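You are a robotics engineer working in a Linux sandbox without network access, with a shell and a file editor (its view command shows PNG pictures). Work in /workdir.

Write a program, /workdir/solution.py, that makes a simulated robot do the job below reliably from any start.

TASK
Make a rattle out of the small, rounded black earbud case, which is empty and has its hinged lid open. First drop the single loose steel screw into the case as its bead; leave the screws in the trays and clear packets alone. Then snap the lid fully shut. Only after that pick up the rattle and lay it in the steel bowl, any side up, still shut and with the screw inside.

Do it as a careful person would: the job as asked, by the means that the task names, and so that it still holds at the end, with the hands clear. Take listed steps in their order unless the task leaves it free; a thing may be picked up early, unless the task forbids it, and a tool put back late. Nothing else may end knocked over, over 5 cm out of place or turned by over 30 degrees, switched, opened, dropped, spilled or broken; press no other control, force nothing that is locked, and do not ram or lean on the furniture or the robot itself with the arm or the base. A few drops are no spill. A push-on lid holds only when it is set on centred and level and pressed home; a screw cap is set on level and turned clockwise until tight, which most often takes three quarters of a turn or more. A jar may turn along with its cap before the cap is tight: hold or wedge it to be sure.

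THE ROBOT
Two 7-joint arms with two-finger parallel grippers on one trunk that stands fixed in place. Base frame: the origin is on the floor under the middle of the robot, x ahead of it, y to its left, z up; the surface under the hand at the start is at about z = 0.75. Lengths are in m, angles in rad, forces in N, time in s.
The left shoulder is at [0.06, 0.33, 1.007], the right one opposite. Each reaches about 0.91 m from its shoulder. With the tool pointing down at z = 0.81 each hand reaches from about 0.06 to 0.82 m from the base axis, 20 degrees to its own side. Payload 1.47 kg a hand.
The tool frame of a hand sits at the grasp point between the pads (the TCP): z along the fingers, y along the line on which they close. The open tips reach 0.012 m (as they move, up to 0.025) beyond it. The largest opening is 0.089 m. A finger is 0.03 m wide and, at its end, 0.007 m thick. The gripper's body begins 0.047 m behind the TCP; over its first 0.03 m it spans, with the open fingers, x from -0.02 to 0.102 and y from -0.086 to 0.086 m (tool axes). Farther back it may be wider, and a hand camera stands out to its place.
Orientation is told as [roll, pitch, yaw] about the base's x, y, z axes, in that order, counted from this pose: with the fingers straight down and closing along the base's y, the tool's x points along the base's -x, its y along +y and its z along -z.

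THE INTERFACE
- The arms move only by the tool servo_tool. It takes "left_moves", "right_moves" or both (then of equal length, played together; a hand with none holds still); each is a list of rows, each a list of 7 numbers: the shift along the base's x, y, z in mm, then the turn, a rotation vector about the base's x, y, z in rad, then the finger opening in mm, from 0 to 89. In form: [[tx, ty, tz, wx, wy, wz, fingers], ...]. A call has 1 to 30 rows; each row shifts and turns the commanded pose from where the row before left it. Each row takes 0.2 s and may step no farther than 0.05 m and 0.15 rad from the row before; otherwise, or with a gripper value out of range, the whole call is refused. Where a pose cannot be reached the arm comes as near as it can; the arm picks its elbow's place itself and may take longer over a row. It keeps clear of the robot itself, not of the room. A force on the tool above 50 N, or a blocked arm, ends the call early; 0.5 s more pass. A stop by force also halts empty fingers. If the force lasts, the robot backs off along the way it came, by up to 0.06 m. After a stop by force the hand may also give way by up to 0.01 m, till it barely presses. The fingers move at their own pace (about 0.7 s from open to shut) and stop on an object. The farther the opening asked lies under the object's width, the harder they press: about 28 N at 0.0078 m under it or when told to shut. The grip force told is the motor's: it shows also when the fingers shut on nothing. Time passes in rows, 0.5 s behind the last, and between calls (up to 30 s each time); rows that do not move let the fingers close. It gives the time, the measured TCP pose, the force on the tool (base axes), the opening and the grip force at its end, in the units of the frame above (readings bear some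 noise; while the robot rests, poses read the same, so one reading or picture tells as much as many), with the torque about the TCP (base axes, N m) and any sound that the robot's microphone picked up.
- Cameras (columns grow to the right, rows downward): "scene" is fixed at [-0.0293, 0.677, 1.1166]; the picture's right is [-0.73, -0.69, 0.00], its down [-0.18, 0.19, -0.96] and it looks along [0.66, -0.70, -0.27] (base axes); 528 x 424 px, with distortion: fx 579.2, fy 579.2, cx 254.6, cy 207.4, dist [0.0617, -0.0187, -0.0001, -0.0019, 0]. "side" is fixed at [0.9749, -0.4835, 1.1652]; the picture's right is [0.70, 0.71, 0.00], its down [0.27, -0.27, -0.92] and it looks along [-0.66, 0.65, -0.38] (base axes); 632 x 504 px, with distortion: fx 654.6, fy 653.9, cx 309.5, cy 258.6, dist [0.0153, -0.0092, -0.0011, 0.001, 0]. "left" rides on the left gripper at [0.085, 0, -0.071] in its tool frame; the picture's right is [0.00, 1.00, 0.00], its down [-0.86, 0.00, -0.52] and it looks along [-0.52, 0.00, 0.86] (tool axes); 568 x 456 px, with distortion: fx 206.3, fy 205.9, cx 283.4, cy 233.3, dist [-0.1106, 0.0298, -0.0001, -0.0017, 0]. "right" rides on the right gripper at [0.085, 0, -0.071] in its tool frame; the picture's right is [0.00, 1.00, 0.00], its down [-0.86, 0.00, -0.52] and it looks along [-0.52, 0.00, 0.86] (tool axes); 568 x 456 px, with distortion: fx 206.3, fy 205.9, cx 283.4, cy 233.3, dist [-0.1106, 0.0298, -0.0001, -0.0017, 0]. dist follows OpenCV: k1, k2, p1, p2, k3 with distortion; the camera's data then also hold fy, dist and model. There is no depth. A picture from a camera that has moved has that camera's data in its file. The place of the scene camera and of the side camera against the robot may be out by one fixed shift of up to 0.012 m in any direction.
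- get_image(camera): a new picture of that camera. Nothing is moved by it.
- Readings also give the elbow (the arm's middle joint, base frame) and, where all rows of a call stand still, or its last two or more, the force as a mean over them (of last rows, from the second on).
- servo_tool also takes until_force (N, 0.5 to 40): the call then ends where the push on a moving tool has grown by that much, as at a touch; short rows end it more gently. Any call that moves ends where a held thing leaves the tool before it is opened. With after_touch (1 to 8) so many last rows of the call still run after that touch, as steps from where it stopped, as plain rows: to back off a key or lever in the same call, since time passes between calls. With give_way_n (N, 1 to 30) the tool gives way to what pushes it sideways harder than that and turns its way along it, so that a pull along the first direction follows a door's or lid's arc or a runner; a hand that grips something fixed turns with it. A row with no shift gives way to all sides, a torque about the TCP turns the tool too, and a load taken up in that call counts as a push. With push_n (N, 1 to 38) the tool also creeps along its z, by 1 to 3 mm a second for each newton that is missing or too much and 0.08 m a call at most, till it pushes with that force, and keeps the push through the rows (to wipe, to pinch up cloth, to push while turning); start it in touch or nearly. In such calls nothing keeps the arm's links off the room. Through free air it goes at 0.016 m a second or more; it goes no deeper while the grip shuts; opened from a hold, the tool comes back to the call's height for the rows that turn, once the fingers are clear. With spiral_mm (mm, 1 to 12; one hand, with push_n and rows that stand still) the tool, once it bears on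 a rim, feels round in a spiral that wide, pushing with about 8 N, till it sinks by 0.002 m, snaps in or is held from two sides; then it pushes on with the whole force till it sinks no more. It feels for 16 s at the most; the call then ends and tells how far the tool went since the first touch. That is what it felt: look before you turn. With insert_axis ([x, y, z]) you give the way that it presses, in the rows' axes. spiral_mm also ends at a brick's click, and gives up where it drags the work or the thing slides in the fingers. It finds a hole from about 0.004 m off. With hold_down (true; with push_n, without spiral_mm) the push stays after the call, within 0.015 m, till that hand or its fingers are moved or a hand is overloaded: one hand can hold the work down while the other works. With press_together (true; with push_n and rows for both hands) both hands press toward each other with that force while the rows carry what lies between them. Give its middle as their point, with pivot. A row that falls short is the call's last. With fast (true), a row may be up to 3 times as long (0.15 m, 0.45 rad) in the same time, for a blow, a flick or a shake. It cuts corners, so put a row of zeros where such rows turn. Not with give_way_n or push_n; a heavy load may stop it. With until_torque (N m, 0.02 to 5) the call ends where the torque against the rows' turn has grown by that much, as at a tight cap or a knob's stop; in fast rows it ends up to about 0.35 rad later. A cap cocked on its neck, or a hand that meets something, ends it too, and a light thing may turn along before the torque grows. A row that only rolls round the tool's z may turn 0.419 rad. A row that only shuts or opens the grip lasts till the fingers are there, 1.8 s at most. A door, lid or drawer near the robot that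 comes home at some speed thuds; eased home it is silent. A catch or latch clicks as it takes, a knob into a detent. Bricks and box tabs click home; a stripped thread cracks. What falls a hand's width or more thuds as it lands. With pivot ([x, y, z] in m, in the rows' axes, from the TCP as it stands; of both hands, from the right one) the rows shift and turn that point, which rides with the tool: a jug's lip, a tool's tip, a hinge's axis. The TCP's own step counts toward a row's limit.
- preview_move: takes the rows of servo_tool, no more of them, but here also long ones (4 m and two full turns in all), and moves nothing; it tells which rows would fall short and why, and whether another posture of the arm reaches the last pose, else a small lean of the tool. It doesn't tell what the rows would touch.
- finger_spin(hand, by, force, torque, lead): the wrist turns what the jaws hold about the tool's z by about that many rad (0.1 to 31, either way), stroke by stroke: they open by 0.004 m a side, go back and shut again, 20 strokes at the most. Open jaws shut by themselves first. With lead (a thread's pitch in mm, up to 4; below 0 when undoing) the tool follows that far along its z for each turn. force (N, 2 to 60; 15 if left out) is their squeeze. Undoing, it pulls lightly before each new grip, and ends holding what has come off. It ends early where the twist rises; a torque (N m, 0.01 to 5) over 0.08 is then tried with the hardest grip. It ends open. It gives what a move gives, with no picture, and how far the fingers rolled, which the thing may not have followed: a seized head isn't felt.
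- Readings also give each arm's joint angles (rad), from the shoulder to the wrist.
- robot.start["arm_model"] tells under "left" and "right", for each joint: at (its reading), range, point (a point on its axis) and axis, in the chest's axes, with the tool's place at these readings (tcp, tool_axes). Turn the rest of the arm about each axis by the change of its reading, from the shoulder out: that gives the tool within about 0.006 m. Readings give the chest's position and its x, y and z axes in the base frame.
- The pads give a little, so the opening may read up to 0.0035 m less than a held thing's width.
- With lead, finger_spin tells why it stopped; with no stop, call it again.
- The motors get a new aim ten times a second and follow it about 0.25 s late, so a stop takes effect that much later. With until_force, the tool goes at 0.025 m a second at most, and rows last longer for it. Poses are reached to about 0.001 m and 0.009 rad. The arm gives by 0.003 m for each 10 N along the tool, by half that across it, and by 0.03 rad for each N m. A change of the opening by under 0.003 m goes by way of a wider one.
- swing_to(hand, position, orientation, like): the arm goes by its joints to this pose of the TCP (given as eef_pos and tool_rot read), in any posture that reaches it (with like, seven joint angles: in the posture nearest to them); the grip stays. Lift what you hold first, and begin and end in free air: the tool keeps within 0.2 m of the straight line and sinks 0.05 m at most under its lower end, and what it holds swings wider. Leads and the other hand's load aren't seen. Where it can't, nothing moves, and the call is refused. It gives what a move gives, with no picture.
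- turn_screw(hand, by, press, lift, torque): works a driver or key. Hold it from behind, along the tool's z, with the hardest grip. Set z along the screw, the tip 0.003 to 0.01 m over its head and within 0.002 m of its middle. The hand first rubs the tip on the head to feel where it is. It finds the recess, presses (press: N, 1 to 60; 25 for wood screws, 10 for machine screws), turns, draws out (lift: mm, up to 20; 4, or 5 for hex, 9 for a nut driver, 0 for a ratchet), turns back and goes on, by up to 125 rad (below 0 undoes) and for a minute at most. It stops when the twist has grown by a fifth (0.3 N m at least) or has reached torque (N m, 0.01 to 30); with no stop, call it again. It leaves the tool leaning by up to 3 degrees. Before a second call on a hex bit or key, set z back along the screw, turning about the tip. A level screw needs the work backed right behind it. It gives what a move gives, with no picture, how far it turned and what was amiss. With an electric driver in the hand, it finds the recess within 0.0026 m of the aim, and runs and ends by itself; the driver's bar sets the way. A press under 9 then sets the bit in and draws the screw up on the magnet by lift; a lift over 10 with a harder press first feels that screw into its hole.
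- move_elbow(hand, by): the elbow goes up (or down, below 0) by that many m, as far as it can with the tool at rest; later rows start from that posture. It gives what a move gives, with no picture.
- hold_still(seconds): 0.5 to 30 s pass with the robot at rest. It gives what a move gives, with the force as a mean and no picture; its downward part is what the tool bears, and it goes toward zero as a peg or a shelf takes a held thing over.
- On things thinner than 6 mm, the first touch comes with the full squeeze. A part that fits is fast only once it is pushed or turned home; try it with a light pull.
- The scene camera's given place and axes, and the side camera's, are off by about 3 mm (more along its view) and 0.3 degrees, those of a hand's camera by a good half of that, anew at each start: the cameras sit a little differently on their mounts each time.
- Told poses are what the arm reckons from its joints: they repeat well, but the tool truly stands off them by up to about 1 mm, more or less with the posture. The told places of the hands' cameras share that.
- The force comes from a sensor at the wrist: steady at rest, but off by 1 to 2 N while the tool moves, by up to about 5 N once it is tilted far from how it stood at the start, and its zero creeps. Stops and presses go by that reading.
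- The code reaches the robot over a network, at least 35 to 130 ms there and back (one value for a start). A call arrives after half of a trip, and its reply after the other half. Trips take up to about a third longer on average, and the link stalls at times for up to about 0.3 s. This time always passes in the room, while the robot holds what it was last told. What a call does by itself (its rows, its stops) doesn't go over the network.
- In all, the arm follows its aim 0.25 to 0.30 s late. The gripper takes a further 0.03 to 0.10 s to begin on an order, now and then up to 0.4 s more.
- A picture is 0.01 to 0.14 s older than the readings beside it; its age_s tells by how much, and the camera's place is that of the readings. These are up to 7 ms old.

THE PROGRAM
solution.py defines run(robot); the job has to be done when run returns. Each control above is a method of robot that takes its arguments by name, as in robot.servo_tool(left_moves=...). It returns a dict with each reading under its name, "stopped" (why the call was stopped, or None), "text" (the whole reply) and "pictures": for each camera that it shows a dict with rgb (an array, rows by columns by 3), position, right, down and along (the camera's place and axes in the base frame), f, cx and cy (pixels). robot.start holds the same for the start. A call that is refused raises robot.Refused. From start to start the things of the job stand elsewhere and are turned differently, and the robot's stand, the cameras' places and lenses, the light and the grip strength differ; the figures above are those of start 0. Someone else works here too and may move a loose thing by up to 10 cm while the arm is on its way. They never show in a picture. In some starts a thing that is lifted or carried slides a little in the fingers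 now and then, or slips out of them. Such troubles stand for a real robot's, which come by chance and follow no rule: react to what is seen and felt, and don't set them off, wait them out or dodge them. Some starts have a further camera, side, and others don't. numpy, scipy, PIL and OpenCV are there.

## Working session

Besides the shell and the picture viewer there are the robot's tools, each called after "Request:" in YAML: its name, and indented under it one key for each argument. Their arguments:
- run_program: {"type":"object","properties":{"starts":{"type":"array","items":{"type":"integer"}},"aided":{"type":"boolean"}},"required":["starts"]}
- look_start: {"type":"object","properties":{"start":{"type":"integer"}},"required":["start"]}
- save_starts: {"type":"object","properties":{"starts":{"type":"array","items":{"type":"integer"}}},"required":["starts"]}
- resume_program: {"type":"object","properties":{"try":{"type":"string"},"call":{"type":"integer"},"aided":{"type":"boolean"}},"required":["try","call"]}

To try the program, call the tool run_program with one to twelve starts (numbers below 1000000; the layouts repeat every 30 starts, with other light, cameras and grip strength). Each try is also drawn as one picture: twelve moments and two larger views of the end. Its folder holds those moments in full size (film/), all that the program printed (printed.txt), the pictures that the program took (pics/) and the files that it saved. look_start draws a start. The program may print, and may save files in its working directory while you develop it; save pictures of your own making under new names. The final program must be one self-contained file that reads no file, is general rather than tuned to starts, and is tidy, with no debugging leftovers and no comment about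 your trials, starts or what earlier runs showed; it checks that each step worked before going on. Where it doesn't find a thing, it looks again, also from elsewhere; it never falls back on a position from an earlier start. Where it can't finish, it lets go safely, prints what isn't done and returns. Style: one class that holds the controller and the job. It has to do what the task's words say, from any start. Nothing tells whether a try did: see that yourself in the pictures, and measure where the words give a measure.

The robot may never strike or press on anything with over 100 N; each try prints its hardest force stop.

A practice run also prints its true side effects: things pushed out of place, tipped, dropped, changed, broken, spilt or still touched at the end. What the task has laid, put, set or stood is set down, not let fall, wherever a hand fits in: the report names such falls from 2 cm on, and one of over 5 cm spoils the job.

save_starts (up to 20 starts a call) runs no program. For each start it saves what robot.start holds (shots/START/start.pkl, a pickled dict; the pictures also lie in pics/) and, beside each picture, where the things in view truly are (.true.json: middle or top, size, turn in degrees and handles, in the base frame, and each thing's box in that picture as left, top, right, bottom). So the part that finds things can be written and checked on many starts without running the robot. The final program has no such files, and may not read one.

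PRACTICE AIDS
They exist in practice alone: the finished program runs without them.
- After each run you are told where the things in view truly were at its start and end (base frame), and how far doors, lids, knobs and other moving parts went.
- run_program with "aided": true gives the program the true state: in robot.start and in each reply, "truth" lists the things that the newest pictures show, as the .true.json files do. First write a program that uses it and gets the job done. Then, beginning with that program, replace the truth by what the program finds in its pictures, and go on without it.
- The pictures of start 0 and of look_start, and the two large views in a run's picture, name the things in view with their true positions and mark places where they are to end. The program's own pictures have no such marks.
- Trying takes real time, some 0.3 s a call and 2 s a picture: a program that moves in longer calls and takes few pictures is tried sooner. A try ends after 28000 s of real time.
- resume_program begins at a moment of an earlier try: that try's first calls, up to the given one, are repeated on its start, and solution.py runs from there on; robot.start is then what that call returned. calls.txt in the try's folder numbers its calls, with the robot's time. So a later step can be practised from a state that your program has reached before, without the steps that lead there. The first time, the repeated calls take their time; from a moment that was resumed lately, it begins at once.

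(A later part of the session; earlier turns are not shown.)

```bash
cd /workdir && cat -n final.py | sed -n 1,330p
```

```text
     1	"""Makes a rattle: drops the loose screw into the earbud case, shuts its lid and lays it in the bowl.
     2	
     3	Things are found with the hand cameras. Pictures are resampled into top views, in which the outlines
     4	of the case and the bowl and the bright bar of the screw are matched. Every step begins with a fresh
     5	look from straight above, which also checks the step before it.
     6	
     7	Lengths are in m and angles in rad, except where a name or a docstring says mm. The case's own axes
     8	are u, along its hinge, and v, toward its hinge. The fingers always point straight down.
     9	"""
    10	import math
    11	from types import SimpleNamespace
    12	
    13	import cv2
    14	import numpy as np
    15	from scipy import ndimage
    16	from scipy.spatial.transform import Rotation
    17	
    18	# Heights.
    19	TABLE = 0.75
    20	CASE_TOP = TABLE + 0.017
    21	SHUT_TOP = CASE_TOP + 0.010
    22	OPEN_LID_TOP = CASE_TOP + 0.042
    23	BOWL_RIM = TABLE + 0.046
    24	CARRY_HEIGHT = TABLE + 0.105
    25	SURVEY_HEIGHT = TABLE + 0.18
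    26	PARK_HEIGHT = TABLE + 0.25
    27	
    28	# The robot.
    29	SIDE = {"left": 1, "right": -1}
    30	SHOULDER = {hand: np.array([0.06, 0.33 * side]) for hand, side in SIDE.items()}
    31	PARK = {hand: np.array([0.36, 0.42 * side]) for hand, side in SIDE.items()}
    32	REACH = 0.71
    33	EASY_REACH = 0.66
    34	FINGERTIP = 0.025
    35	CAMERA_OFFSET = 0.085
    36	MAX_ROWS = 30
    37	
    38	# The wells of the case, from its middle.
    39	WELL_U = 0.0108
    40	WELLS_HALF = np.array([0.0200, 0.0140])
    41	
    42	# The scores from which a match is worth a close look, and from which a close look is believed.
    43	LIKELY = {"case": 0.40, "bowl": 0.35, "screw": 2.5}
    44	SURE = {"case": 0.60, "bowl": 0.42, "screw": 5.0}
    45	
    46	# Where the cameras look from to see the whole bench, and from where they look again, lower down.
    47	SURVEY_SPOTS = [(0.47, 0.17), (0.63, 0.17), (0.63, -0.15), (0.47, -0.15)]
    48	SECOND_SPOTS = [(x, y) for y in (-0.36, -0.18, 0.0, 0.18, 0.36) for x in (0.40, 0.53, 0.66)]
    49	
    50	MAX_STEPS = 16
    51	
    52	
    53	class RattleJob:
    54	    """The arm controller, the vision and the steps of the job."""
    55	
    56	    def __init__(self, robot):
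    57	        self.robot = robot
    58	        self.reading = robot.start
    59	        self.hand = None
    60	        self.opening_mm = {hand: 0.0 for hand in SIDE}
    61	        self.camera_error = {}
    62	        self.place = {}
    63	        self.empty_case = None
    64	        self.screw_inside = False
    65	        self.lid_home = False
    66	        self.in_bowl = False
    67	
    68	        body = self.outline(-27.5, 27, 20, 8, 19)
    69	        wells = [self.outline(-18.7, -3, 12.7, 2, 2), self.outline(3, 18.7, 12.7, 2, 2)]
    70	        lid_edge = self.edge_points([(-18, 35.3), (18, 35.3)])
    71	        self.open_shape = [(CASE_TOP, np.vstack([body, *wells])), (OPEN_LID_TOP, lid_edge)]
    72	        self.shut_shape = [(CASE_TOP + 0.002, self.outline(-28, 28, 21, 8, 20))]
    73	        self.bowl_shape = [(BOWL_RIM, self.outline(-59.5, 59.5, 59.5, 59.5, 59.5))]
    74	
    75	    # ------------------------------------------------------------------ the job
    76	
    77	    def run(self):
    78	        try:
    79	            self.prepare_arms()
    80	            self.survey()
    81	            self.work()
    82	        except (RuntimeError, self.robot.Refused) as trouble:
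    83	            print(f"Stopped: {trouble}.")
    84	        try:
    85	            self.clear_hands()
    86	        except (RuntimeError, self.robot.Refused) as trouble:
    87	            print(f"The hands could not be cleared: {trouble}.")
    88	        steps = {"the screw is not in the case": self.screw_inside,
    89	                 "the lid is not shut": self.lid_home,
    90	                 "the rattle is not in the bowl": self.in_bowl}
    91	        undone = [text for text, done in steps.items() if not done]
    92	        print(f"Not done: {'; '.join(undone)}." if undone else "The rattle lies shut in the bowl.")
    93	
    94	    def work(self):
    95	        """Looks at the case and takes the step that its state calls for, until the job is done."""
    96	        for _ in range(MAX_STEPS):
    97	            case = self.find("case")
    98	            if case.open:
    99	                self.lid_home = False
   100	                screw = self.screw_on_case(case)
   101	                self.screw_inside = screw is not None and screw.inside
   102	                if self.screw_inside:
   103	                    self.shut_lid(case)
   104	                else:
   105	                    self.load_screw(case, screw)
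   106	            elif not self.screw_inside:
   107	                raise RuntimeError("the case is shut without the screw")
   108	            elif not self.lid_home:
   109	                self.shut_lid(case)
   110	            elif self.lies_in_bowl(case):
   111	                self.in_bowl = True
   112	                return
   113	            else:
   114	                self.carry_rattle()
   115	        raise RuntimeError("too many steps had to be repeated")
   116	
   117	    def load_screw(self, case, screw):
   118	        """Picks the screw up, from the bench or from the case's rim, and drops it into a well."""
   119	        screw = screw or self.find_for_trip("screw", case.xy)
   120	        relay = self.relay_spot(screw.xy, case.xy)
   121	        if not self.pick_screw(screw):
   122	            print("The screw was not gripped.")
   123	        elif relay is not None:
   124	            self.put_down("screw", relay)
   125	        else:
   126	            self.drop_screw(case)
   127	
   128	    def pick_screw(self, screw):
   129	        self.move(screw.xy, CARRY_HEIGHT, self.yaw_along(screw.xy, screw.turn), opening_mm=20)
   130	        self.move(screw.xy, screw.ground + FINGERTIP + 0.04)
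   131	        touched = self.touch_down(screw.xy, screw.ground + FINGERTIP, force=2)
   132	        self.move(screw.xy, touched + 0.0005)
   133	        self.grip(0)
   134	        self.rise()
   135	        return self.holding()
   136	
   137	    def drop_screw(self, case):
   138	        """Carries the screw to the case and lets it go just over the well at the case's flat end."""
   139	        case = self.find_in_passing("case", self.yaw_along(case.xy, case.turn + math.pi / 2))
   140	        if case is not None and case.open and self.reaches(self.hand, case.xy):
   141	            self.empty_case = case
   142	            well = case.xy - WELL_U * self.heading(case.turn)
   143	            self.move(well, CARRY_HEIGHT, self.yaw_along(well, case.turn + math.pi / 2))
   144	            if self.holding():
   145	                self.move(well, CASE_TOP + FINGERTIP + 0.018)
   146	                self.move(well, CASE_TOP + FINGERTIP + 0.004, step=0.004, until_force=2)
   147	                self.grip(13)
   148	                self.rise()
   149	                return
   150	        self.abandon_carry("screw")
   151	
   152	    def shut_lid(self, case):
   153	        """Sweeps the lid over from behind with shut fingers, then feels that it lies flat."""
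   154	        v = self.heading(case.turn + math.pi / 2)
   155	        level = CASE_TOP + FINGERTIP
   156	        behind = case.xy + 0.055 * v
   157	        self.move(behind, CARRY_HEIGHT, self.yaw_along(case.xy, case.turn), opening_mm=0)
   158	        self.move(behind, level + 0.030, step=0.005, until_force=3)
   159	        for ahead, height in ((0.010, 0.030), (0.002, 0.028), (-0.002, 0.020)):
   160	            self.move(case.xy + ahead * v, level + height, step=0.005)
   161	        touched = self.touch_down(case.xy - 0.002 * v, SHUT_TOP + FINGERTIP, force=2.5)
   162	        self.lid_home = abs(touched - SHUT_TOP - FINGERTIP) < 0.005
   163	        self.rise()
   164	
   165	    def carry_rattle(self):
   166	        """Takes the shut case across its width and lays it on the bottom of the bowl."""
   167	        bowl = self.find("bowl")
   168	        case = self.find_for_trip("case", bowl.xy)
   169	        if case.open:
   170	            return
   171	        relay = self.relay_spot(case.xy, bowl.xy)
   172	        if not self.pick_case(case):
   173	            print("The case was not gripped.")
   174	        elif relay is not None:
   175	            self.put_down("case", relay)
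   176	        else:
   177	            self.lay_in_bowl(bowl)
   178	
   179	    def pick_case(self, case):
   180	        middle = case.xy - 0.002 * self.heading(case.turn)
   181	        height = TABLE + FINGERTIP + 0.004
   182	        self.move(middle, CARRY_HEIGHT, self.yaw_along(middle, case.turn), opening_mm=66)
   183	        self.move(middle, height + 0.035)
   184	        if not self.move(middle, height, step=0.005, until_force=4):
   185	            if self.position()[2] > height + 0.008:
   186	                self.rise()
   187	                return False
   188	            self.move(middle, self.position()[2] + 0.004)
   189	        self.grip(0)
   190	        self.rise()
   191	        return self.holding()
   192	
   193	    def lay_in_bowl(self, bowl):
   194	        back = self.position()[:2] - bowl.xy
   195	        bowl = self.find_in_passing("bowl", self.yaw_near(bowl.xy, math.atan2(back[1], back[0])))
   196	        if bowl is not None and self.reaches(self.hand, bowl.xy):
   197	            self.move(bowl.xy, CARRY_HEIGHT)
   198	            if self.holding():
   199	                self.move(bowl.xy, BOWL_RIM + FINGERTIP + 0.015)
   200	                self.touch_down(bowl.xy, TABLE + FINGERTIP + 0.010, force=2.5)
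   201	                self.let_go("case")
   202	                return
   203	        self.abandon_carry("case")
   204	
   205	    def lies_in_bowl(self, case):
   206	        bowls = self.detect("bowl", case.picture, case.xy, 0.035)
   207	        return bool(bowls) and bowls[0].score > SURE["bowl"]
   208	
   209	    def put_down(self, thing, xy):
   210	        """Sets what the hand holds down on the bench."""
   211	        self.move(xy, CARRY_HEIGHT)
   212	        if self.holding():
   213	            self.touch_down(xy, TABLE + FINGERTIP, force=2)
   214	        self.let_go(thing)
   215	
   216	    def let_go(self, thing):
   217	        self.place[thing] = self.position()[:2]
   218	        self.grip(self.gap() * 1000 + 8)
   219	        self.rise()
   220	
   221	    def abandon_carry(self, thing):
   222	        """Notes where the thing slipped out; if it is still held, sets it down where it came from."""
   223	        if self.holding():
   224	            self.put_down(thing, self.place[thing])
   225	        else:
   226	            print(f"The {thing} slipped out of the fingers.")
   227	            self.place[thing] = self.position()[:2]
   228	
   229	    def relay_spot(self, start, goal):
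   230	        """None if the hand reaches the goal; else the barest spot on the way that both hands reach."""
   231	        if self.reaches(self.hand, goal):
   232	            return None
   233	        way = [xy for xy in np.linspace(start, goal, 40)
   234	               if all(self.reaches(hand, xy, REACH - 0.02) for hand in SIDE)]
   235	        if not way:
   236	            raise RuntimeError("the things lie too far apart to be reached")
   237	        picture = self.look(way[len(way) // 2], height=SURVEY_HEIGHT)
   238	        self.move(self.position()[:2], CARRY_HEIGHT)
   239	        return min(way, key=lambda xy: self.top_view(picture, xy, TABLE, 0.045, 0.002)[0].std((0, 1)).sum())
   240	
   241	    # ---------------------------------------------------------------- searching
   242	
   243	    def survey(self):
   244	        """Looks over the whole bench and keeps the likeliest place of each thing."""
   245	        best = dict(LIKELY)
   246	        for spot in map(np.array, SURVEY_SPOTS):
   247	            self.use(self.nearer_hand(spot))
   248	            picture = self.look(spot, height=SURVEY_HEIGHT)
   249	            for thing in best:
   250	                for guess in self.guesses(thing, picture, spot)[:1]:
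   251	                    if guess.score > best[thing]:
   252	                        best[thing], self.place[thing] = guess.score, guess.xy
   253	
   254	    def find(self, thing):
   255	        """Sights a thing from straight above: at its last place, else around that, else anywhere."""
   256	        views = [(spot, SURVEY_HEIGHT) for spot in SURVEY_SPOTS]
   257	        again = [(spot, CARRY_HEIGHT + 0.02) for spot in SECOND_SPOTS]
   258	        if thing in self.place:
   259	            last = self.place[thing]
   260	            found = self.examine(thing, last)
   261	            if found:
   262	                return found
   263	            for group in (views, again):
   264	                group.sort(key=lambda view: np.linalg.norm(view[0] - last))
   265	            views.insert(0, (last, SURVEY_HEIGHT - 0.02))
   266	        for group in (views, again):
   267	            tried = []
   268	            for spot, height in group:
   269	                if not self.use_hand_at(spot):
   270	                    continue
   271	                for guess in self.guesses(thing, self.look(spot, height=height), spot):
   272	                    if all(np.linalg.norm(guess.xy - xy) > 0.015 for xy in tried):
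   273	                        tried.append(guess.xy)
   274	                        found = self.examine(thing, guess.xy)
   275	                        if found:
   276	                            return found
   277	        raise RuntimeError(f"the {thing} was not found")
   278	
   279	    def find_for_trip(self, thing, goal):
   280	        """Sights a thing with the hand that is best placed to take it to the goal."""
   281	        found = self.find(thing)
   282	        able = [hand for hand in SIDE if self.reaches(hand, found.xy)]
   283	        if not able:
   284	            raise RuntimeError(f"the {thing} is out of reach")
   285	        stretch = {hand: max(np.linalg.norm(xy - SHOULDER[hand]) for xy in (found.xy, goal)) for hand in able}
   286	        best = min(able, key=stretch.get)
   287	        if best != self.hand and stretch.get(self.hand, math.inf) > EASY_REACH:
   288	            self.use(best)
   289	            found = self.find(thing)
   290	        return found
   291	
   292	    def find_in_passing(self, thing, yaw):
   293	        """Sights the goal of a carry near its last place; None if it is gone or the load is lost."""
   294	        last = self.place[thing]
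   295	        spots = [last + 0.07 * ahead * self.heading(yaw) for ahead in (0, -1, 1)]
   296	        for spot in spots:
   297	            for _ in range(3):
   298	                picture = self.look(spot, yaw)
   299	                if not self.holding():
   300	                    return None
   301	                found = self.sighting(thing, picture, spot)
   302	                if found and np.linalg.norm(found.xy - spot) < 0.015:
   303	                    self.place[thing] = found.xy
   304	                    return found
   305	                guesses = [found] if found else self.guesses(thing, picture, spot)
   306	                if not guesses or np.linalg.norm(guesses[0].xy - last) > 0.13:
   307	                    break
   308	                spot = guesses[0].xy
   309	        return None
   310	
   311	    def examine(self, thing, xy):
   312	        """Centres a camera over what seems to be the thing; None if that is something else."""
   313	        if not self.use_hand_at(xy):
   314	            return None
   315	        for _ in range(4):
   316	            found = self.sighting(thing, self.look(xy), xy)
   317	            if found is None:
   318	                return None
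   319	            centred = np.linalg.norm(found.xy - xy) < 0.010
   320	            xy = found.xy
   321	            if centred and self.hand not in self.camera_error:
   322	                found = self.calibrate(thing, found)
   323	            if centred and found:
   324	                self.place[thing] = found.xy
   325	                return found
   326	        return None
   327	
   328	    def calibrate(self, thing, first):
   329	        """Measures the hand camera's offset, which turns with the tool, by a second, turned look."""
   330	        yaw = first.picture["yaw"] + math.radians(105) * SIDE[self.hand]
```

```bash
cd /workdir && cat -n final.py | sed -n 330,660p
```

```text
   330	        yaw = first.picture["yaw"] + math.radians(105) * SIDE[self.hand]
   331	        second = self.sighting(thing, self.look(first.xy, yaw), first.xy)
   332	        if second is None:
   333	            return None
   334	        turned = np.exp(1j * first.picture["yaw"]) - np.exp(1j * second.picture["yaw"])
   335	        error = complex(*(first.xy - second.xy)) / turned
   336	        if abs(error) > 0.006:
   337	            return None
   338	        self.camera_error[self.hand] = error
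   339	        return self.sighting(thing, self.corrected(second.picture), second.xy)
   340	
   341	    def look(self, xy, yaw=None, height=CARRY_HEIGHT):
   342	        """Takes a picture with the working hand's camera straight above a spot."""
   343	        if yaw is None:
   344	            yaw = self.bearing(xy) + math.pi
   345	        self.move(xy + CAMERA_OFFSET * self.heading(yaw), height, yaw)
   346	        picture = dict(self.robot.get_image(camera=self.hand)["pictures"][self.hand])
   347	        picture["yaw"] = self.reading[self.hand + "_tool_rot"][2]
   348	        return self.corrected(picture)
   349	
   350	    def corrected(self, picture):
   351	        error = self.camera_error.get(self.hand, 0j) * np.exp(1j * picture["yaw"])
   352	        return dict(picture, position=np.array(picture["position"]) - [error.real, error.imag, 0])
   353	
   354	    # ------------------------------------------------------------------- vision
   355	
   356	    def guesses(self, thing, picture, centre):
   357	        """The few places in a whole picture where the thing may be, the likeliest first."""
   358	        found = self.detect(thing, picture, np.asarray(centre), (0.2, 0.3))
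   359	        return [guess for guess in found if guess.score > LIKELY[thing]][:3]
   360	
   361	    def sighting(self, thing, picture, centre):
   362	        """The thing's exact pose, if a close picture shows it near the given centre."""
   363	        found = self.detect(thing, picture, centre, 0.04)
   364	        if not found:
   365	            return None
   366	        best = found[0]
   367	        if thing == "screw":
   368	            best = self.find_screws(picture, best.xy, 0.004, 0.0005, 5)[0]
   369	            best.ground = TABLE
   370	        elif thing == "case":
   371	            opened, shut = (self.refine(picture, shape, best.xy) for shape in (self.open_shape, self.shut_shape))
   372	            best = opened if opened.score > SURE["case"] else shut
   373	            best.open = best is opened
   374	        best.picture = picture
   375	        return best if best.score > SURE[thing] else None
   376	
   377	    def detect(self, thing, picture, centre, half):
   378	        """Rough poses of the thing within half of the centre, the best match first."""
   379	        if thing == "screw":
   380	            return self.find_screws(picture, centre, half, 0.001, 10)
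   381	        if thing == "bowl":
   382	            return self.find_shapes(picture, self.bowl_shape, centre, half, 0.001, [0.0])
   383	        turns = np.radians(np.arange(0, 360, 7.5))
   384	        found = self.find_shapes(picture, self.open_shape[:1], centre, half, 0.00125, turns)
   385	        if self.screw_inside:
   386	            found += self.find_shapes(picture, self.shut_shape, centre, half, 0.00125, turns)
   387	        return sorted(found, key=lambda guess: -guess.score)
   388	
   389	    def refine(self, picture, shape, xy):
   390	        best = SimpleNamespace(xy=xy, turn=0.0, score=0.0)
   391	        for half, step, degrees in ((0.012, 0.001, range(0, 360, 6)), (0.003, 0.0005, range(-6, 7))):
   392	            found = self.find_shapes(picture, shape, best.xy, half, step, best.turn + np.radians(degrees))
   393	            best = found[0] if found else best
   394	        return best
   395	
   396	    def screw_on_case(self, case):
   397	        """The screw, where it lies in or on the open case: what is brighter than in the empty case."""
   398	        self.empty_case = self.empty_case or case
   399	        step, half = 0.0004, np.array([0.030, 0.022])
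   400	        now, before = (self.top_view(seen.picture, seen.xy, CASE_TOP, half, step, seen.turn)[0][..., 2]
   401	                       for seen in (case, self.empty_case))
   402	        before = before + np.median(now - before)
   403	        if abs(math.remainder(case.turn - self.empty_case.turn, math.tau)) > 0.15:
   404	            middle, pitch = now.shape[1] // 2, round(2 * WELL_U / step)
   405	            wells = np.s_[:, middle - pitch:middle + pitch]
   406	            before[wells] = np.maximum(before[wells], np.roll(now[wells], pitch, axis=1))
   407	        labels, count = ndimage.label(now - cv2.dilate(before, np.ones((5, 5), np.uint8)) > 0.4)
   408	        if count == 0:
   409	            return None
   410	        largest = np.argmax(np.bincount(labels[labels > 0]))
   411	        points = np.argwhere(labels == largest)[:, ::-1] * step - half
   412	        if len(points) * step ** 2 < 10e-6:
   413	            return None
   414	        u, v = points.mean(0)
   415	        axis = np.linalg.svd(points - (u, v), full_matrices=False)[2][0]
   416	        return SimpleNamespace(
   417	            xy=case.xy + u * self.heading(case.turn) + v * self.heading(case.turn + math.pi / 2),
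   418	            turn=case.turn + math.atan2(axis[1], axis[0]), ground=CASE_TOP,
   419	            inside=bool(np.all(abs(points) < WELLS_HALF)))
   420	
   421	    def find_screws(self, picture, centre, half, step, degrees):
   422	        """Bars of a screw's size that are brighter than all around them, on a plain ground."""
   423	        mm = 0.001 / step
   424	        margin = round(30 * mm)
   425	        view, seen = self.top_view(picture, centre, TABLE + 0.003, np.add(half, margin * step), step)
   426	        blue = view[..., 2].copy()
   427	        soft = cv2.GaussianBlur(blue, (0, 0), 0.8 * mm)
   428	        y, x = np.mgrid[-margin:margin + 1, -margin:margin + 1] / mm
   429	        near = np.s_[margin // 2:-(margin // 2), margin // 2:-(margin // 2)]
   430	        turns, contrasts = np.radians(np.arange(0, 180, degrees)), []
   431	        for turn in turns:
   432	            along = (x * math.cos(turn) + y * math.sin(turn))[near]
   433	            across = (y * math.cos(turn) - x * math.sin(turn))[near]
   434	            ring = abs(np.hypot(np.maximum(abs(along) - 8.5, 0), across) - 5.5) < 0.7 / mm
   435	            around = cv2.dilate(soft, np.uint8(ring))
   436	            kernels = [np.exp(-((along - offset) / 2.8) ** 4 - across ** 2) for offset in (-6, 0, 6)]
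   437	            thirds = [cv2.filter2D(blue, -1, kernel / kernel.sum()) - around for kernel in kernels]
   438	            least = np.min(thirds, 0)
   439	            contrasts.append(np.minimum((least + np.mean(thirds, 0)) / 2, 3 * least))
   440	        levels = np.uint8(np.clip((soft - 3) * 95, 0, 255))
   441	        detail = cv2.absdiff(levels, cv2.medianBlur(levels, 2 * round(6 * mm) + 1)) / 95
   442	        ground = (np.hypot(x, y) > 12) & (np.hypot(x, y) < 28)
   443	        roughness = cv2.filter2D(detail, -1, ground / ground.sum())
   444	        seen = cv2.erode(np.uint8(seen), np.ones((round(18 * mm),) * 2, np.uint8))
   445	        scores = np.array(contrasts) * seen / (roughness + 0.02)
   446	        return self.peaks(scores[:, margin:-margin, margin:-margin], turns, centre, step)
   447	
   448	    def find_shapes(self, picture, shape, centre, half, step, turns):
   449	        """Poses at which the picture's edges run along a shape: a list of (height, edge points)."""
   450	        margin = round(max(abs(edge[:, 0]).max() for _, edge in shape) / step) + 1
   451	        count = sum(len(edge) for _, edge in shape)
   452	        scores = 0
   453	        for height, edge in shape:
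   454	            view, seen = self.top_view(picture, centre, height, np.add(half, margin * step), step)
   455	            field = self.edge_field(view, step) * seen[..., None]
   456	            layers = []
   457	            for turn in turns:
   458	                cells = np.round(edge[:, 0] * np.exp(1j * turn) / step) + margin * (1 + 1j)
   459	                kernel = np.zeros((2 * margin + 1,) * 2, complex)
   460	                np.add.at(kernel, (cells.imag.astype(int), cells.real.astype(int)), edge[:, 1] * np.exp(2j * turn))
   461	                kernel = np.float32(np.dstack([kernel.real, kernel.imag])) / count
   462	                layers.append(cv2.matchTemplate(field, kernel, cv2.TM_CCORR))
   463	            scores = scores + np.array(layers)
   464	        return self.peaks(scores, turns, centre, step)
   465	
   466	    @staticmethod
   467	    def peaks(scores, turns, centre, step):
   468	        """The best separate poses in a stack of score maps, one map for each turn."""
   469	        best = scores.max(0)
   470	        cells = np.argwhere(best == ndimage.maximum_filter(best, 2 * round(0.015 / step) + 1))
   471	        cells = cells[np.argsort(-best[tuple(cells.T)])[:5]]
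   472	        middle = (np.array(best.shape) - 1) / 2
   473	        return [SimpleNamespace(xy=centre + step * (cell - middle)[::-1], score=float(best[tuple(cell)]),
   474	                                turn=float(turns[scores[:, cell[0], cell[1]].argmax()])) for cell in cells]
   475	
   476	    @staticmethod
   477	    def edge_field(view, step):
   478	        """Edge normals as vectors of twice their angle, of length near 1 where the edge is distinct."""
   479	        smooth = cv2.GaussianBlur(view, (0, 0), max(0.6, 0.0006 / step))
   480	        slope = (cv2.Sobel(smooth, -1, 1, 0) + 1j * cv2.Sobel(smooth, -1, 0, 1)) * (0.001 / step / 8)
   481	        field = (slope ** 2).mean(2)
   482	        field /= abs(field) + 0.025 ** 2
   483	        return cv2.GaussianBlur(np.float32(np.dstack([field.real, field.imag])), (0, 0), 0.8)
   484	
   485	    @classmethod
   486	    def top_view(cls, picture, centre, height, half, step, turn=0.0):
   487	        """A picture's log brightness resampled on a level grid, and the cells that it shows."""
   488	        columns, rows = np.round(np.broadcast_to(half, 2) / step).astype(int)
   489	        v, u = np.mgrid[-rows:rows + 1, -columns:columns + 1] * step
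   490	        xy = centre + u[..., None] * cls.heading(turn) + v[..., None] * cls.heading(turn + math.pi / 2)
   491	        rays = np.dstack([xy, np.full_like(u, height)]) - picture["position"]
   492	        depth = np.maximum(rays @ picture["along"], 0.001)
   493	        a, b = rays @ picture["right"] / depth, rays @ picture["down"] / depth
   494	        k1, k2, p1, p2, k3 = picture["dist"]
   495	        r2 = np.minimum(a * a + b * b, 9.0)
   496	        radial = 1 + r2 * (k1 + r2 * (k2 + r2 * k3))
   497	        column = picture["cx"] + picture["f"] * (a * radial + 2 * p1 * a * b + p2 * (r2 + 2 * a * a))
   498	        row = picture["cy"] + picture["fy"] * (b * radial + p1 * (r2 + 2 * b * b) + 2 * p2 * a * b)
   499	        rgb = np.float32(picture["rgb"])
   500	        view = cv2.remap(rgb, np.float32(column), np.float32(row), cv2.INTER_CUBIC, borderMode=cv2.BORDER_REPLICATE)
   501	        clear_of_fingers = b < 0.07
   502	        seen = (column > 1) & (column < rgb.shape[1] - 2) & (row > 1) & clear_of_fingers
   503	        return np.log(np.maximum(view, 0) + 20), seen
   504	
   505	    @classmethod
   506	    def outline(cls, u_low, u_high, half_v, radius_low, radius_high):
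   507	        """The edge points of a rounded rectangle, given in mm with a corner radius for each end."""
   508	        corners = [(u_high - radius_high, half_v - radius_high, radius_high),
   509	                   (u_low + radius_low, half_v - radius_low, radius_low),
   510	                   (u_low + radius_low, radius_low - half_v, radius_low),
   511	                   (u_high - radius_high, radius_high - half_v, radius_high)]
   512	        path = [(u, v) + radius * cls.heading(angle) for quarter, (u, v, radius) in enumerate(corners)
   513	                for angle in np.linspace(quarter, quarter + 1, 9) * math.pi / 2]
   514	        return cls.edge_points(path + path[:1])
   515	
   516	    @staticmethod
   517	    def edge_points(path_mm):
   518	        """Even points along a path: rows of their place and their squared normal, as complex numbers."""
   519	        corners = np.array(path_mm) @ [1, 1j]
   520	        lengths = np.r_[0, np.cumsum(abs(np.diff(corners)))]
   521	        points = np.interp(np.arange(0, lengths[-1], 0.5), lengths, corners)
   522	        tangents = np.diff(points)
   523	        return np.c_[(points[1:] + points[:-1]) / 2000, -(tangents / abs(tangents)) ** 2]
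   524	
   525	    # ------------------------------------------------------------------- motion
   526	
   527	    def prepare_arms(self):
   528	        """Parks both arms with the elbow up and the wrist in the middle of its range."""
   529	        for hand, side in SIDE.items():
   530	            self.hand = hand
   531	            bearing = self.bearing(PARK[hand])
   532	            self.reading = self.robot.swing_to(
   533	                hand=hand, position=[*map(float, PARK[hand]), PARK_HEIGHT],
   534	                orientation=[0.0, 0.0, math.remainder(bearing + math.pi, math.tau)],
   535	                like=[-side * bearing, 0.0, 0.0, 2.0, 0.0, 1.3, 0.0])
   536	        self.hand = None
   537	
   538	    def use(self, hand):
   539	        """Makes this the working hand; the other one is parked out of its way."""
   540	        if self.hand not in (None, hand):
   541	            self.park()
   542	        self.hand = hand
   543	
   544	    def use_hand_at(self, xy):
   545	        """Keeps the working hand if it reaches the spot, else changes; False if neither can look there."""
   546	        if not self.reaches(self.hand, xy):
   547	            self.use(self.nearer_hand(xy))
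   548	        return self.reaches(self.hand, xy, REACH + CAMERA_OFFSET)
   549	
   550	    def park(self):
   551	        self.move(self.position()[:2], max(self.position()[2], SURVEY_HEIGHT - 0.03))
   552	        self.move(PARK[self.hand], PARK_HEIGHT, self.bearing(PARK[self.hand]) + math.pi)
   553	
   554	    def clear_hands(self):
   555	        if self.hand is None:
   556	            return
   557	        if self.holding():
   558	            thing = "case" if self.screw_inside else "screw"
   559	            self.rise()
   560	            self.put_down(thing, self.place[thing])
   561	        self.park()
   562	
   563	    def move(self, xy, height, yaw=None, opening_mm=None, step=0.035, **guard):
   564	        """Moves the working hand in a straight line; False if a stop ended the move early."""
   565	        if opening_mm is not None:
   566	            self.opening_mm[self.hand] = opening_mm
   567	        while True:
   568	            start = self.position()
   569	            roll, pitch, start_yaw = self.reading[self.hand + "_tool_rot"]
   570	            shift = np.array([*xy, height]) - start
   571	            turn = 0.0
   572	            if yaw is not None:
   573	                turn = self.unwound(xy, yaw) - self.unwound(start[:2], start_yaw)
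   574	            count = max(1, math.ceil(np.linalg.norm(shift) / step), math.ceil(abs(turn) / 0.13))
   575	            rows = np.tile([*shift / count * 1000, 0, 0, turn / count, self.opening_mm[self.hand]],
   576	                           (min(count, MAX_ROWS), 1))
   577	            lean = Rotation.from_euler("z", start_yaw).apply([roll, pitch, 0])
   578	            rows[0, 3:5] = np.clip(-lean[:2], -0.04, 0.04)
   579	            self.reading = self.robot.servo_tool(**{self.hand + "_moves": rows.tolist()}, **guard)
   580	            if self.reading["stopped"]:
   581	                return False
   582	            if count <= MAX_ROWS or np.linalg.norm(self.position() - start) < 0.001:
   583	                return True
   584	
   585	    def touch_down(self, xy, expected, force):
   586	        """Sinks until the hand or its load touches, and gives the height; an early touch is felt twice."""
   587	        for _ in range(2):
   588	            self.move(xy, expected - 0.010, step=0.003, until_force=force)
   589	            if self.position()[2] < expected + 0.005:
   590	                break
   591	        return self.position()[2]
   592	
   593	    def rise(self):
   594	        xy = self.position()[:2]
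   595	        if not self.move(xy, CARRY_HEIGHT, step=0.015):
   596	            self.move(xy, CARRY_HEIGHT)
   597	
   598	    def grip(self, opening_mm):
   599	        self.opening_mm[self.hand] = opening_mm
   600	        row = [0.0] * 6 + [float(opening_mm)]
   601	        self.reading = self.robot.servo_tool(**{self.hand + "_moves": [row]})
   602	
   603	    def holding(self):
   604	        lost = "left the tool" in (self.reading["stopped"] or "")
   605	        return self.opening_mm[self.hand] == 0 and self.gap() > 0.001 and not lost
   606	
   607	    def gap(self):
   608	        return self.reading[self.hand + "_finger_gap"]
   609	
   610	    def position(self):
   611	        return np.array(self.reading[self.hand + "_eef_pos"])
   612	
   613	    def bearing(self, xy):
   614	        """The direction from the working hand's shoulder to a spot."""
   615	        x, y = xy - SHOULDER[self.hand]
   616	        return math.atan2(y, x)
   617	
   618	    def unwound(self, xy, yaw):
   619	        """A yaw, counted the way the wrist turns: within one turn from the bearing."""
   620	        return self.bearing(xy) + (yaw - self.bearing(xy)) % math.tau
   621	
   622	    def yaw_along(self, xy, axis):
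   623	        """Of the two yaws that set the fingers' width along an axis, the easier one for the wrist."""
   624	        easiest = self.bearing(xy) + math.pi
   625	        return easiest + math.remainder(axis - easiest, math.pi)
   626	
   627	    def yaw_near(self, xy, wish):
   628	        """The yaw nearest to the wished one that keeps the wrist well within its range."""
   629	        easiest = self.bearing(xy) + math.pi
   630	        return easiest + float(np.clip(math.remainder(wish - easiest, math.tau), -1.9, 1.9))
   631	
   632	    @staticmethod
   633	    def reaches(hand, xy, reach=REACH):
   634	        return np.linalg.norm(xy - SHOULDER[hand]) <= reach
   635	
   636	    @staticmethod
   637	    def nearer_hand(xy):
   638	        return "left" if xy[1] > 0 else "right"
   639	
   640	    @staticmethod
   641	    def heading(angle):
   642	        return np.array([math.cos(angle), math.sin(angle)])
   643	
   644	
   645	def run(robot):
   646	    RattleJob(robot).run()
```

```bash
cd /workdir; cat dev/build.sh; cat dev/hook.py; cat dev/summ.py; cat dev/x3.py; ls runs | tail -20
```

```text
#!/bin/sh
cd /workdir; cat final.py dev/hook.py "$@" > solution.py; python -m py_compile solution.py && echo built


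# ---- dev hooks
import pickle as _pk, time as _time, builtins as _b
_log=open('log.txt','w'); _L=[]
def _p(*a): _b.print(*a,file=_log,flush=True)
def print(*a): _b.print(*a); _p('PRINT',*a)
_N={'case':'earbud case','screw':'screw','bowl':'steel bowl'}
class _Proxy:
    def __init__(s,r): s._r=r; s.start=r.start; s.Refused=r.Refused; s.n=0; s.T={}; s.job=None; s._u(r.start)
    def _u(s,r):
        for t in r.get('truth',[]) or []: s.T[t['name']]=t
    def __getattr__(s,name):
        f=getattr(s._r,name)
        def call(**k):
            r=f(**k); s.n+=1; s._u(r); h=s.job.hand
            import inspect
            who='>'.join(x.function for x in inspect.stack(0)[1:5][::-1] if x.function not in('run','w','work'))
            if name=='get_image':
                _L.append(dict(tag=who,cam=k['camera'],n=s.n,T={q:s.T[q] for q in s.T if q in(*_N.values(),'earbud case lid')})); _pk.dump(_L,open('log.pkl','wb')); _p(s.n,'PIC',who)
            elif h+'_eef_pos' in r:
                extra=[l[:110] for l in r['text'].split('\n') if not l.startswith(('clock','left_','right_','chest','left joints','right joints','truth'))]
                _p(s.n,'%.1f'%r['clock'],h[0],who,r[h+'_eef_pos'],r[h+'_tool_rot'],'F',r[h+'_wrist_force'],'gap',r[h+'_finger_gap'],'J',np.round(r[h+'_joint angles'],1).tolist(),extra or '')
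            return r
        return call
class _Dev(RattleJob):
    def sighting(s,thing,picture,centre):
        f=super().sighting(thing,picture,centre); t=s.robot.T.get(_N[thing])
        if f is None: _p('   SIGHT',thing,None,np.round(centre,3),t and t['centre'])
        else: _p('   SIGHT',thing,np.round(f.xy,4),'%.0f'%math.degrees(f.turn),'score %.2f'%f.score,getattr(f,'open',''),*(['ERR',np.round(1000*(f.xy-t['centre'][:2]),1),'%.0f'%((math.degrees(f.turn)-t['yaw']+90)%180-90)] if t else []))
        return f
    def guesses(s,thing,picture,centre):
        g=super().guesses(thing,picture,centre); t=s.robot.T.get(_N[thing])
        _p('   GUESS',thing,[(np.round(q.xy,3).tolist(),round(q.score,2)) for q in g],t and t['centre']); return g
    def screw_on_case(s,case):
        f=super().screw_on_case(case); t=s.robot.T.get('screw'); _p('   ONCASE',f,t and t['centre'],s.camera_error); return f
_JOB=_Dev
def run(robot):
    r=_Proxy(robot); r.job=_JOB(r); r.job.run()
import sys,glob,re,os
for d in sorted(glob.glob('/workdir/runs/'+sys.argv[1]),key=lambda s:(s.split('_')[0],int(s.split('start')[-1].split('_')[0]))):
    if not os.path.exists(d+'/log.txt'): continue
    L=open(d+'/log.txt').read().split('\n')
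    sc={'case':[],'screw':[],'bowl':[]}; err=[]; notes=[]
    for l in L:
        m=re.match(r'\s+SIGHT (\w+) .*score ([\d.]+)',l)
        if m: sc[m[1]].append(float(m[2]))
        m=re.search(r'ERR \[\s*(\S+)\s+(\S+?)\s*\]',l)
        if m: err.append(max(abs(float(m[1])),abs(float(m[2]))))
        m=re.match(r'\s+SIGHT (\w+) None',l)
        if m: notes.append('no-'+m[1])
        if l.startswith('PRINT'): notes.append(l[6:40])
        if 'left the tool' in l: notes.append('SLIP@'+l.split()[0]+' '+l.split()[3])
        elif 'reach' in l.split("[")[-1] or 'blocked' in l: notes.append('SHORT@'+l.split()[0])
    print(os.path.basename(d),'calls',max(int(l.split()[0]) for l in L if l[:1].isdigit()),' '.join('%s %.2f'%(k,min(v)) for k,v in sc.items() if v),'err %.1f'%max(err or [0]),'click' if any('click' in l for l in L) else 'NOCLICK',notes)
class _X(_Dev):
    def run(s):
        import random
        s.prepare_arms(); s.use('right'); T=s.robot.T
        home=np.array(T['screw']['centre'][:2]); s.look(home)
        V=[(-0.001,15),(-0.002,15),(-0.002,13),(-0.002,16.5)]
        res={i:[] for i in range(len(V))}; end=False
        for rep in range(9):
            for i,(dz,g) in enumerate(V):
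                t=T['screw']; sc=np.array(t['centre'][:2]); e=random.uniform(-9,9); a=math.radians(t['yaw']+90+e)
                if abs(t['centre'][2]-0.752)>0.003 or np.linalg.norm(sc-home)>0.08: res[last][-1]+=' LOST%s'%t['centre']; end=True; break
                sc=sc+np.array([random.uniform(-1,1),random.uniform(-1,1)])*0.002
                s.move(sc,0.786,s.yaw_along(sc,a),opening_mm=28)
                z=s.touch_down(sc,0.775,2)
                s.move(sc,z+dz); s.grip(g); st=bool(s.reading['stopped']); g1=s.gap(); gf=s.reading['right_grip_force']
                ok=s.move(sc+[0.0,0.0],0.83,step=0.015); ok2=s.move(home+[0.03,0.04],0.83,s.reading['right_tool_rot'][2]+0.4*(-1)**i)
                t=T['screw']; d=(np.array(t['centre'])-s.position())*1000
                res[i].append('e%.0f g%.1f>%.1f f%.0f z%.0f%s'%(e,g1*1000,s.gap()*1000,gf,d[2]+25,' STOP%d%d%d'%(st,not ok,not ok2) if st or not ok or not ok2 else ''))
                s.move(home,z+0.002); s.grip(24); s.move(home,0.79); last=i
            if end: break
        for i in res: _p('RES',V[i],len(res[i]),' | '.join(res[i]))
_JOB=_X
006_start6
006_start7
006_start8
006_start9
007_start16
008_start13
008_start14
008_start15
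008_start17
008_start18
008_start19
008_start20
008_start27
008_start28
008_start29
009_start18
010_start18
010_start21
011_start18
011_start8
```

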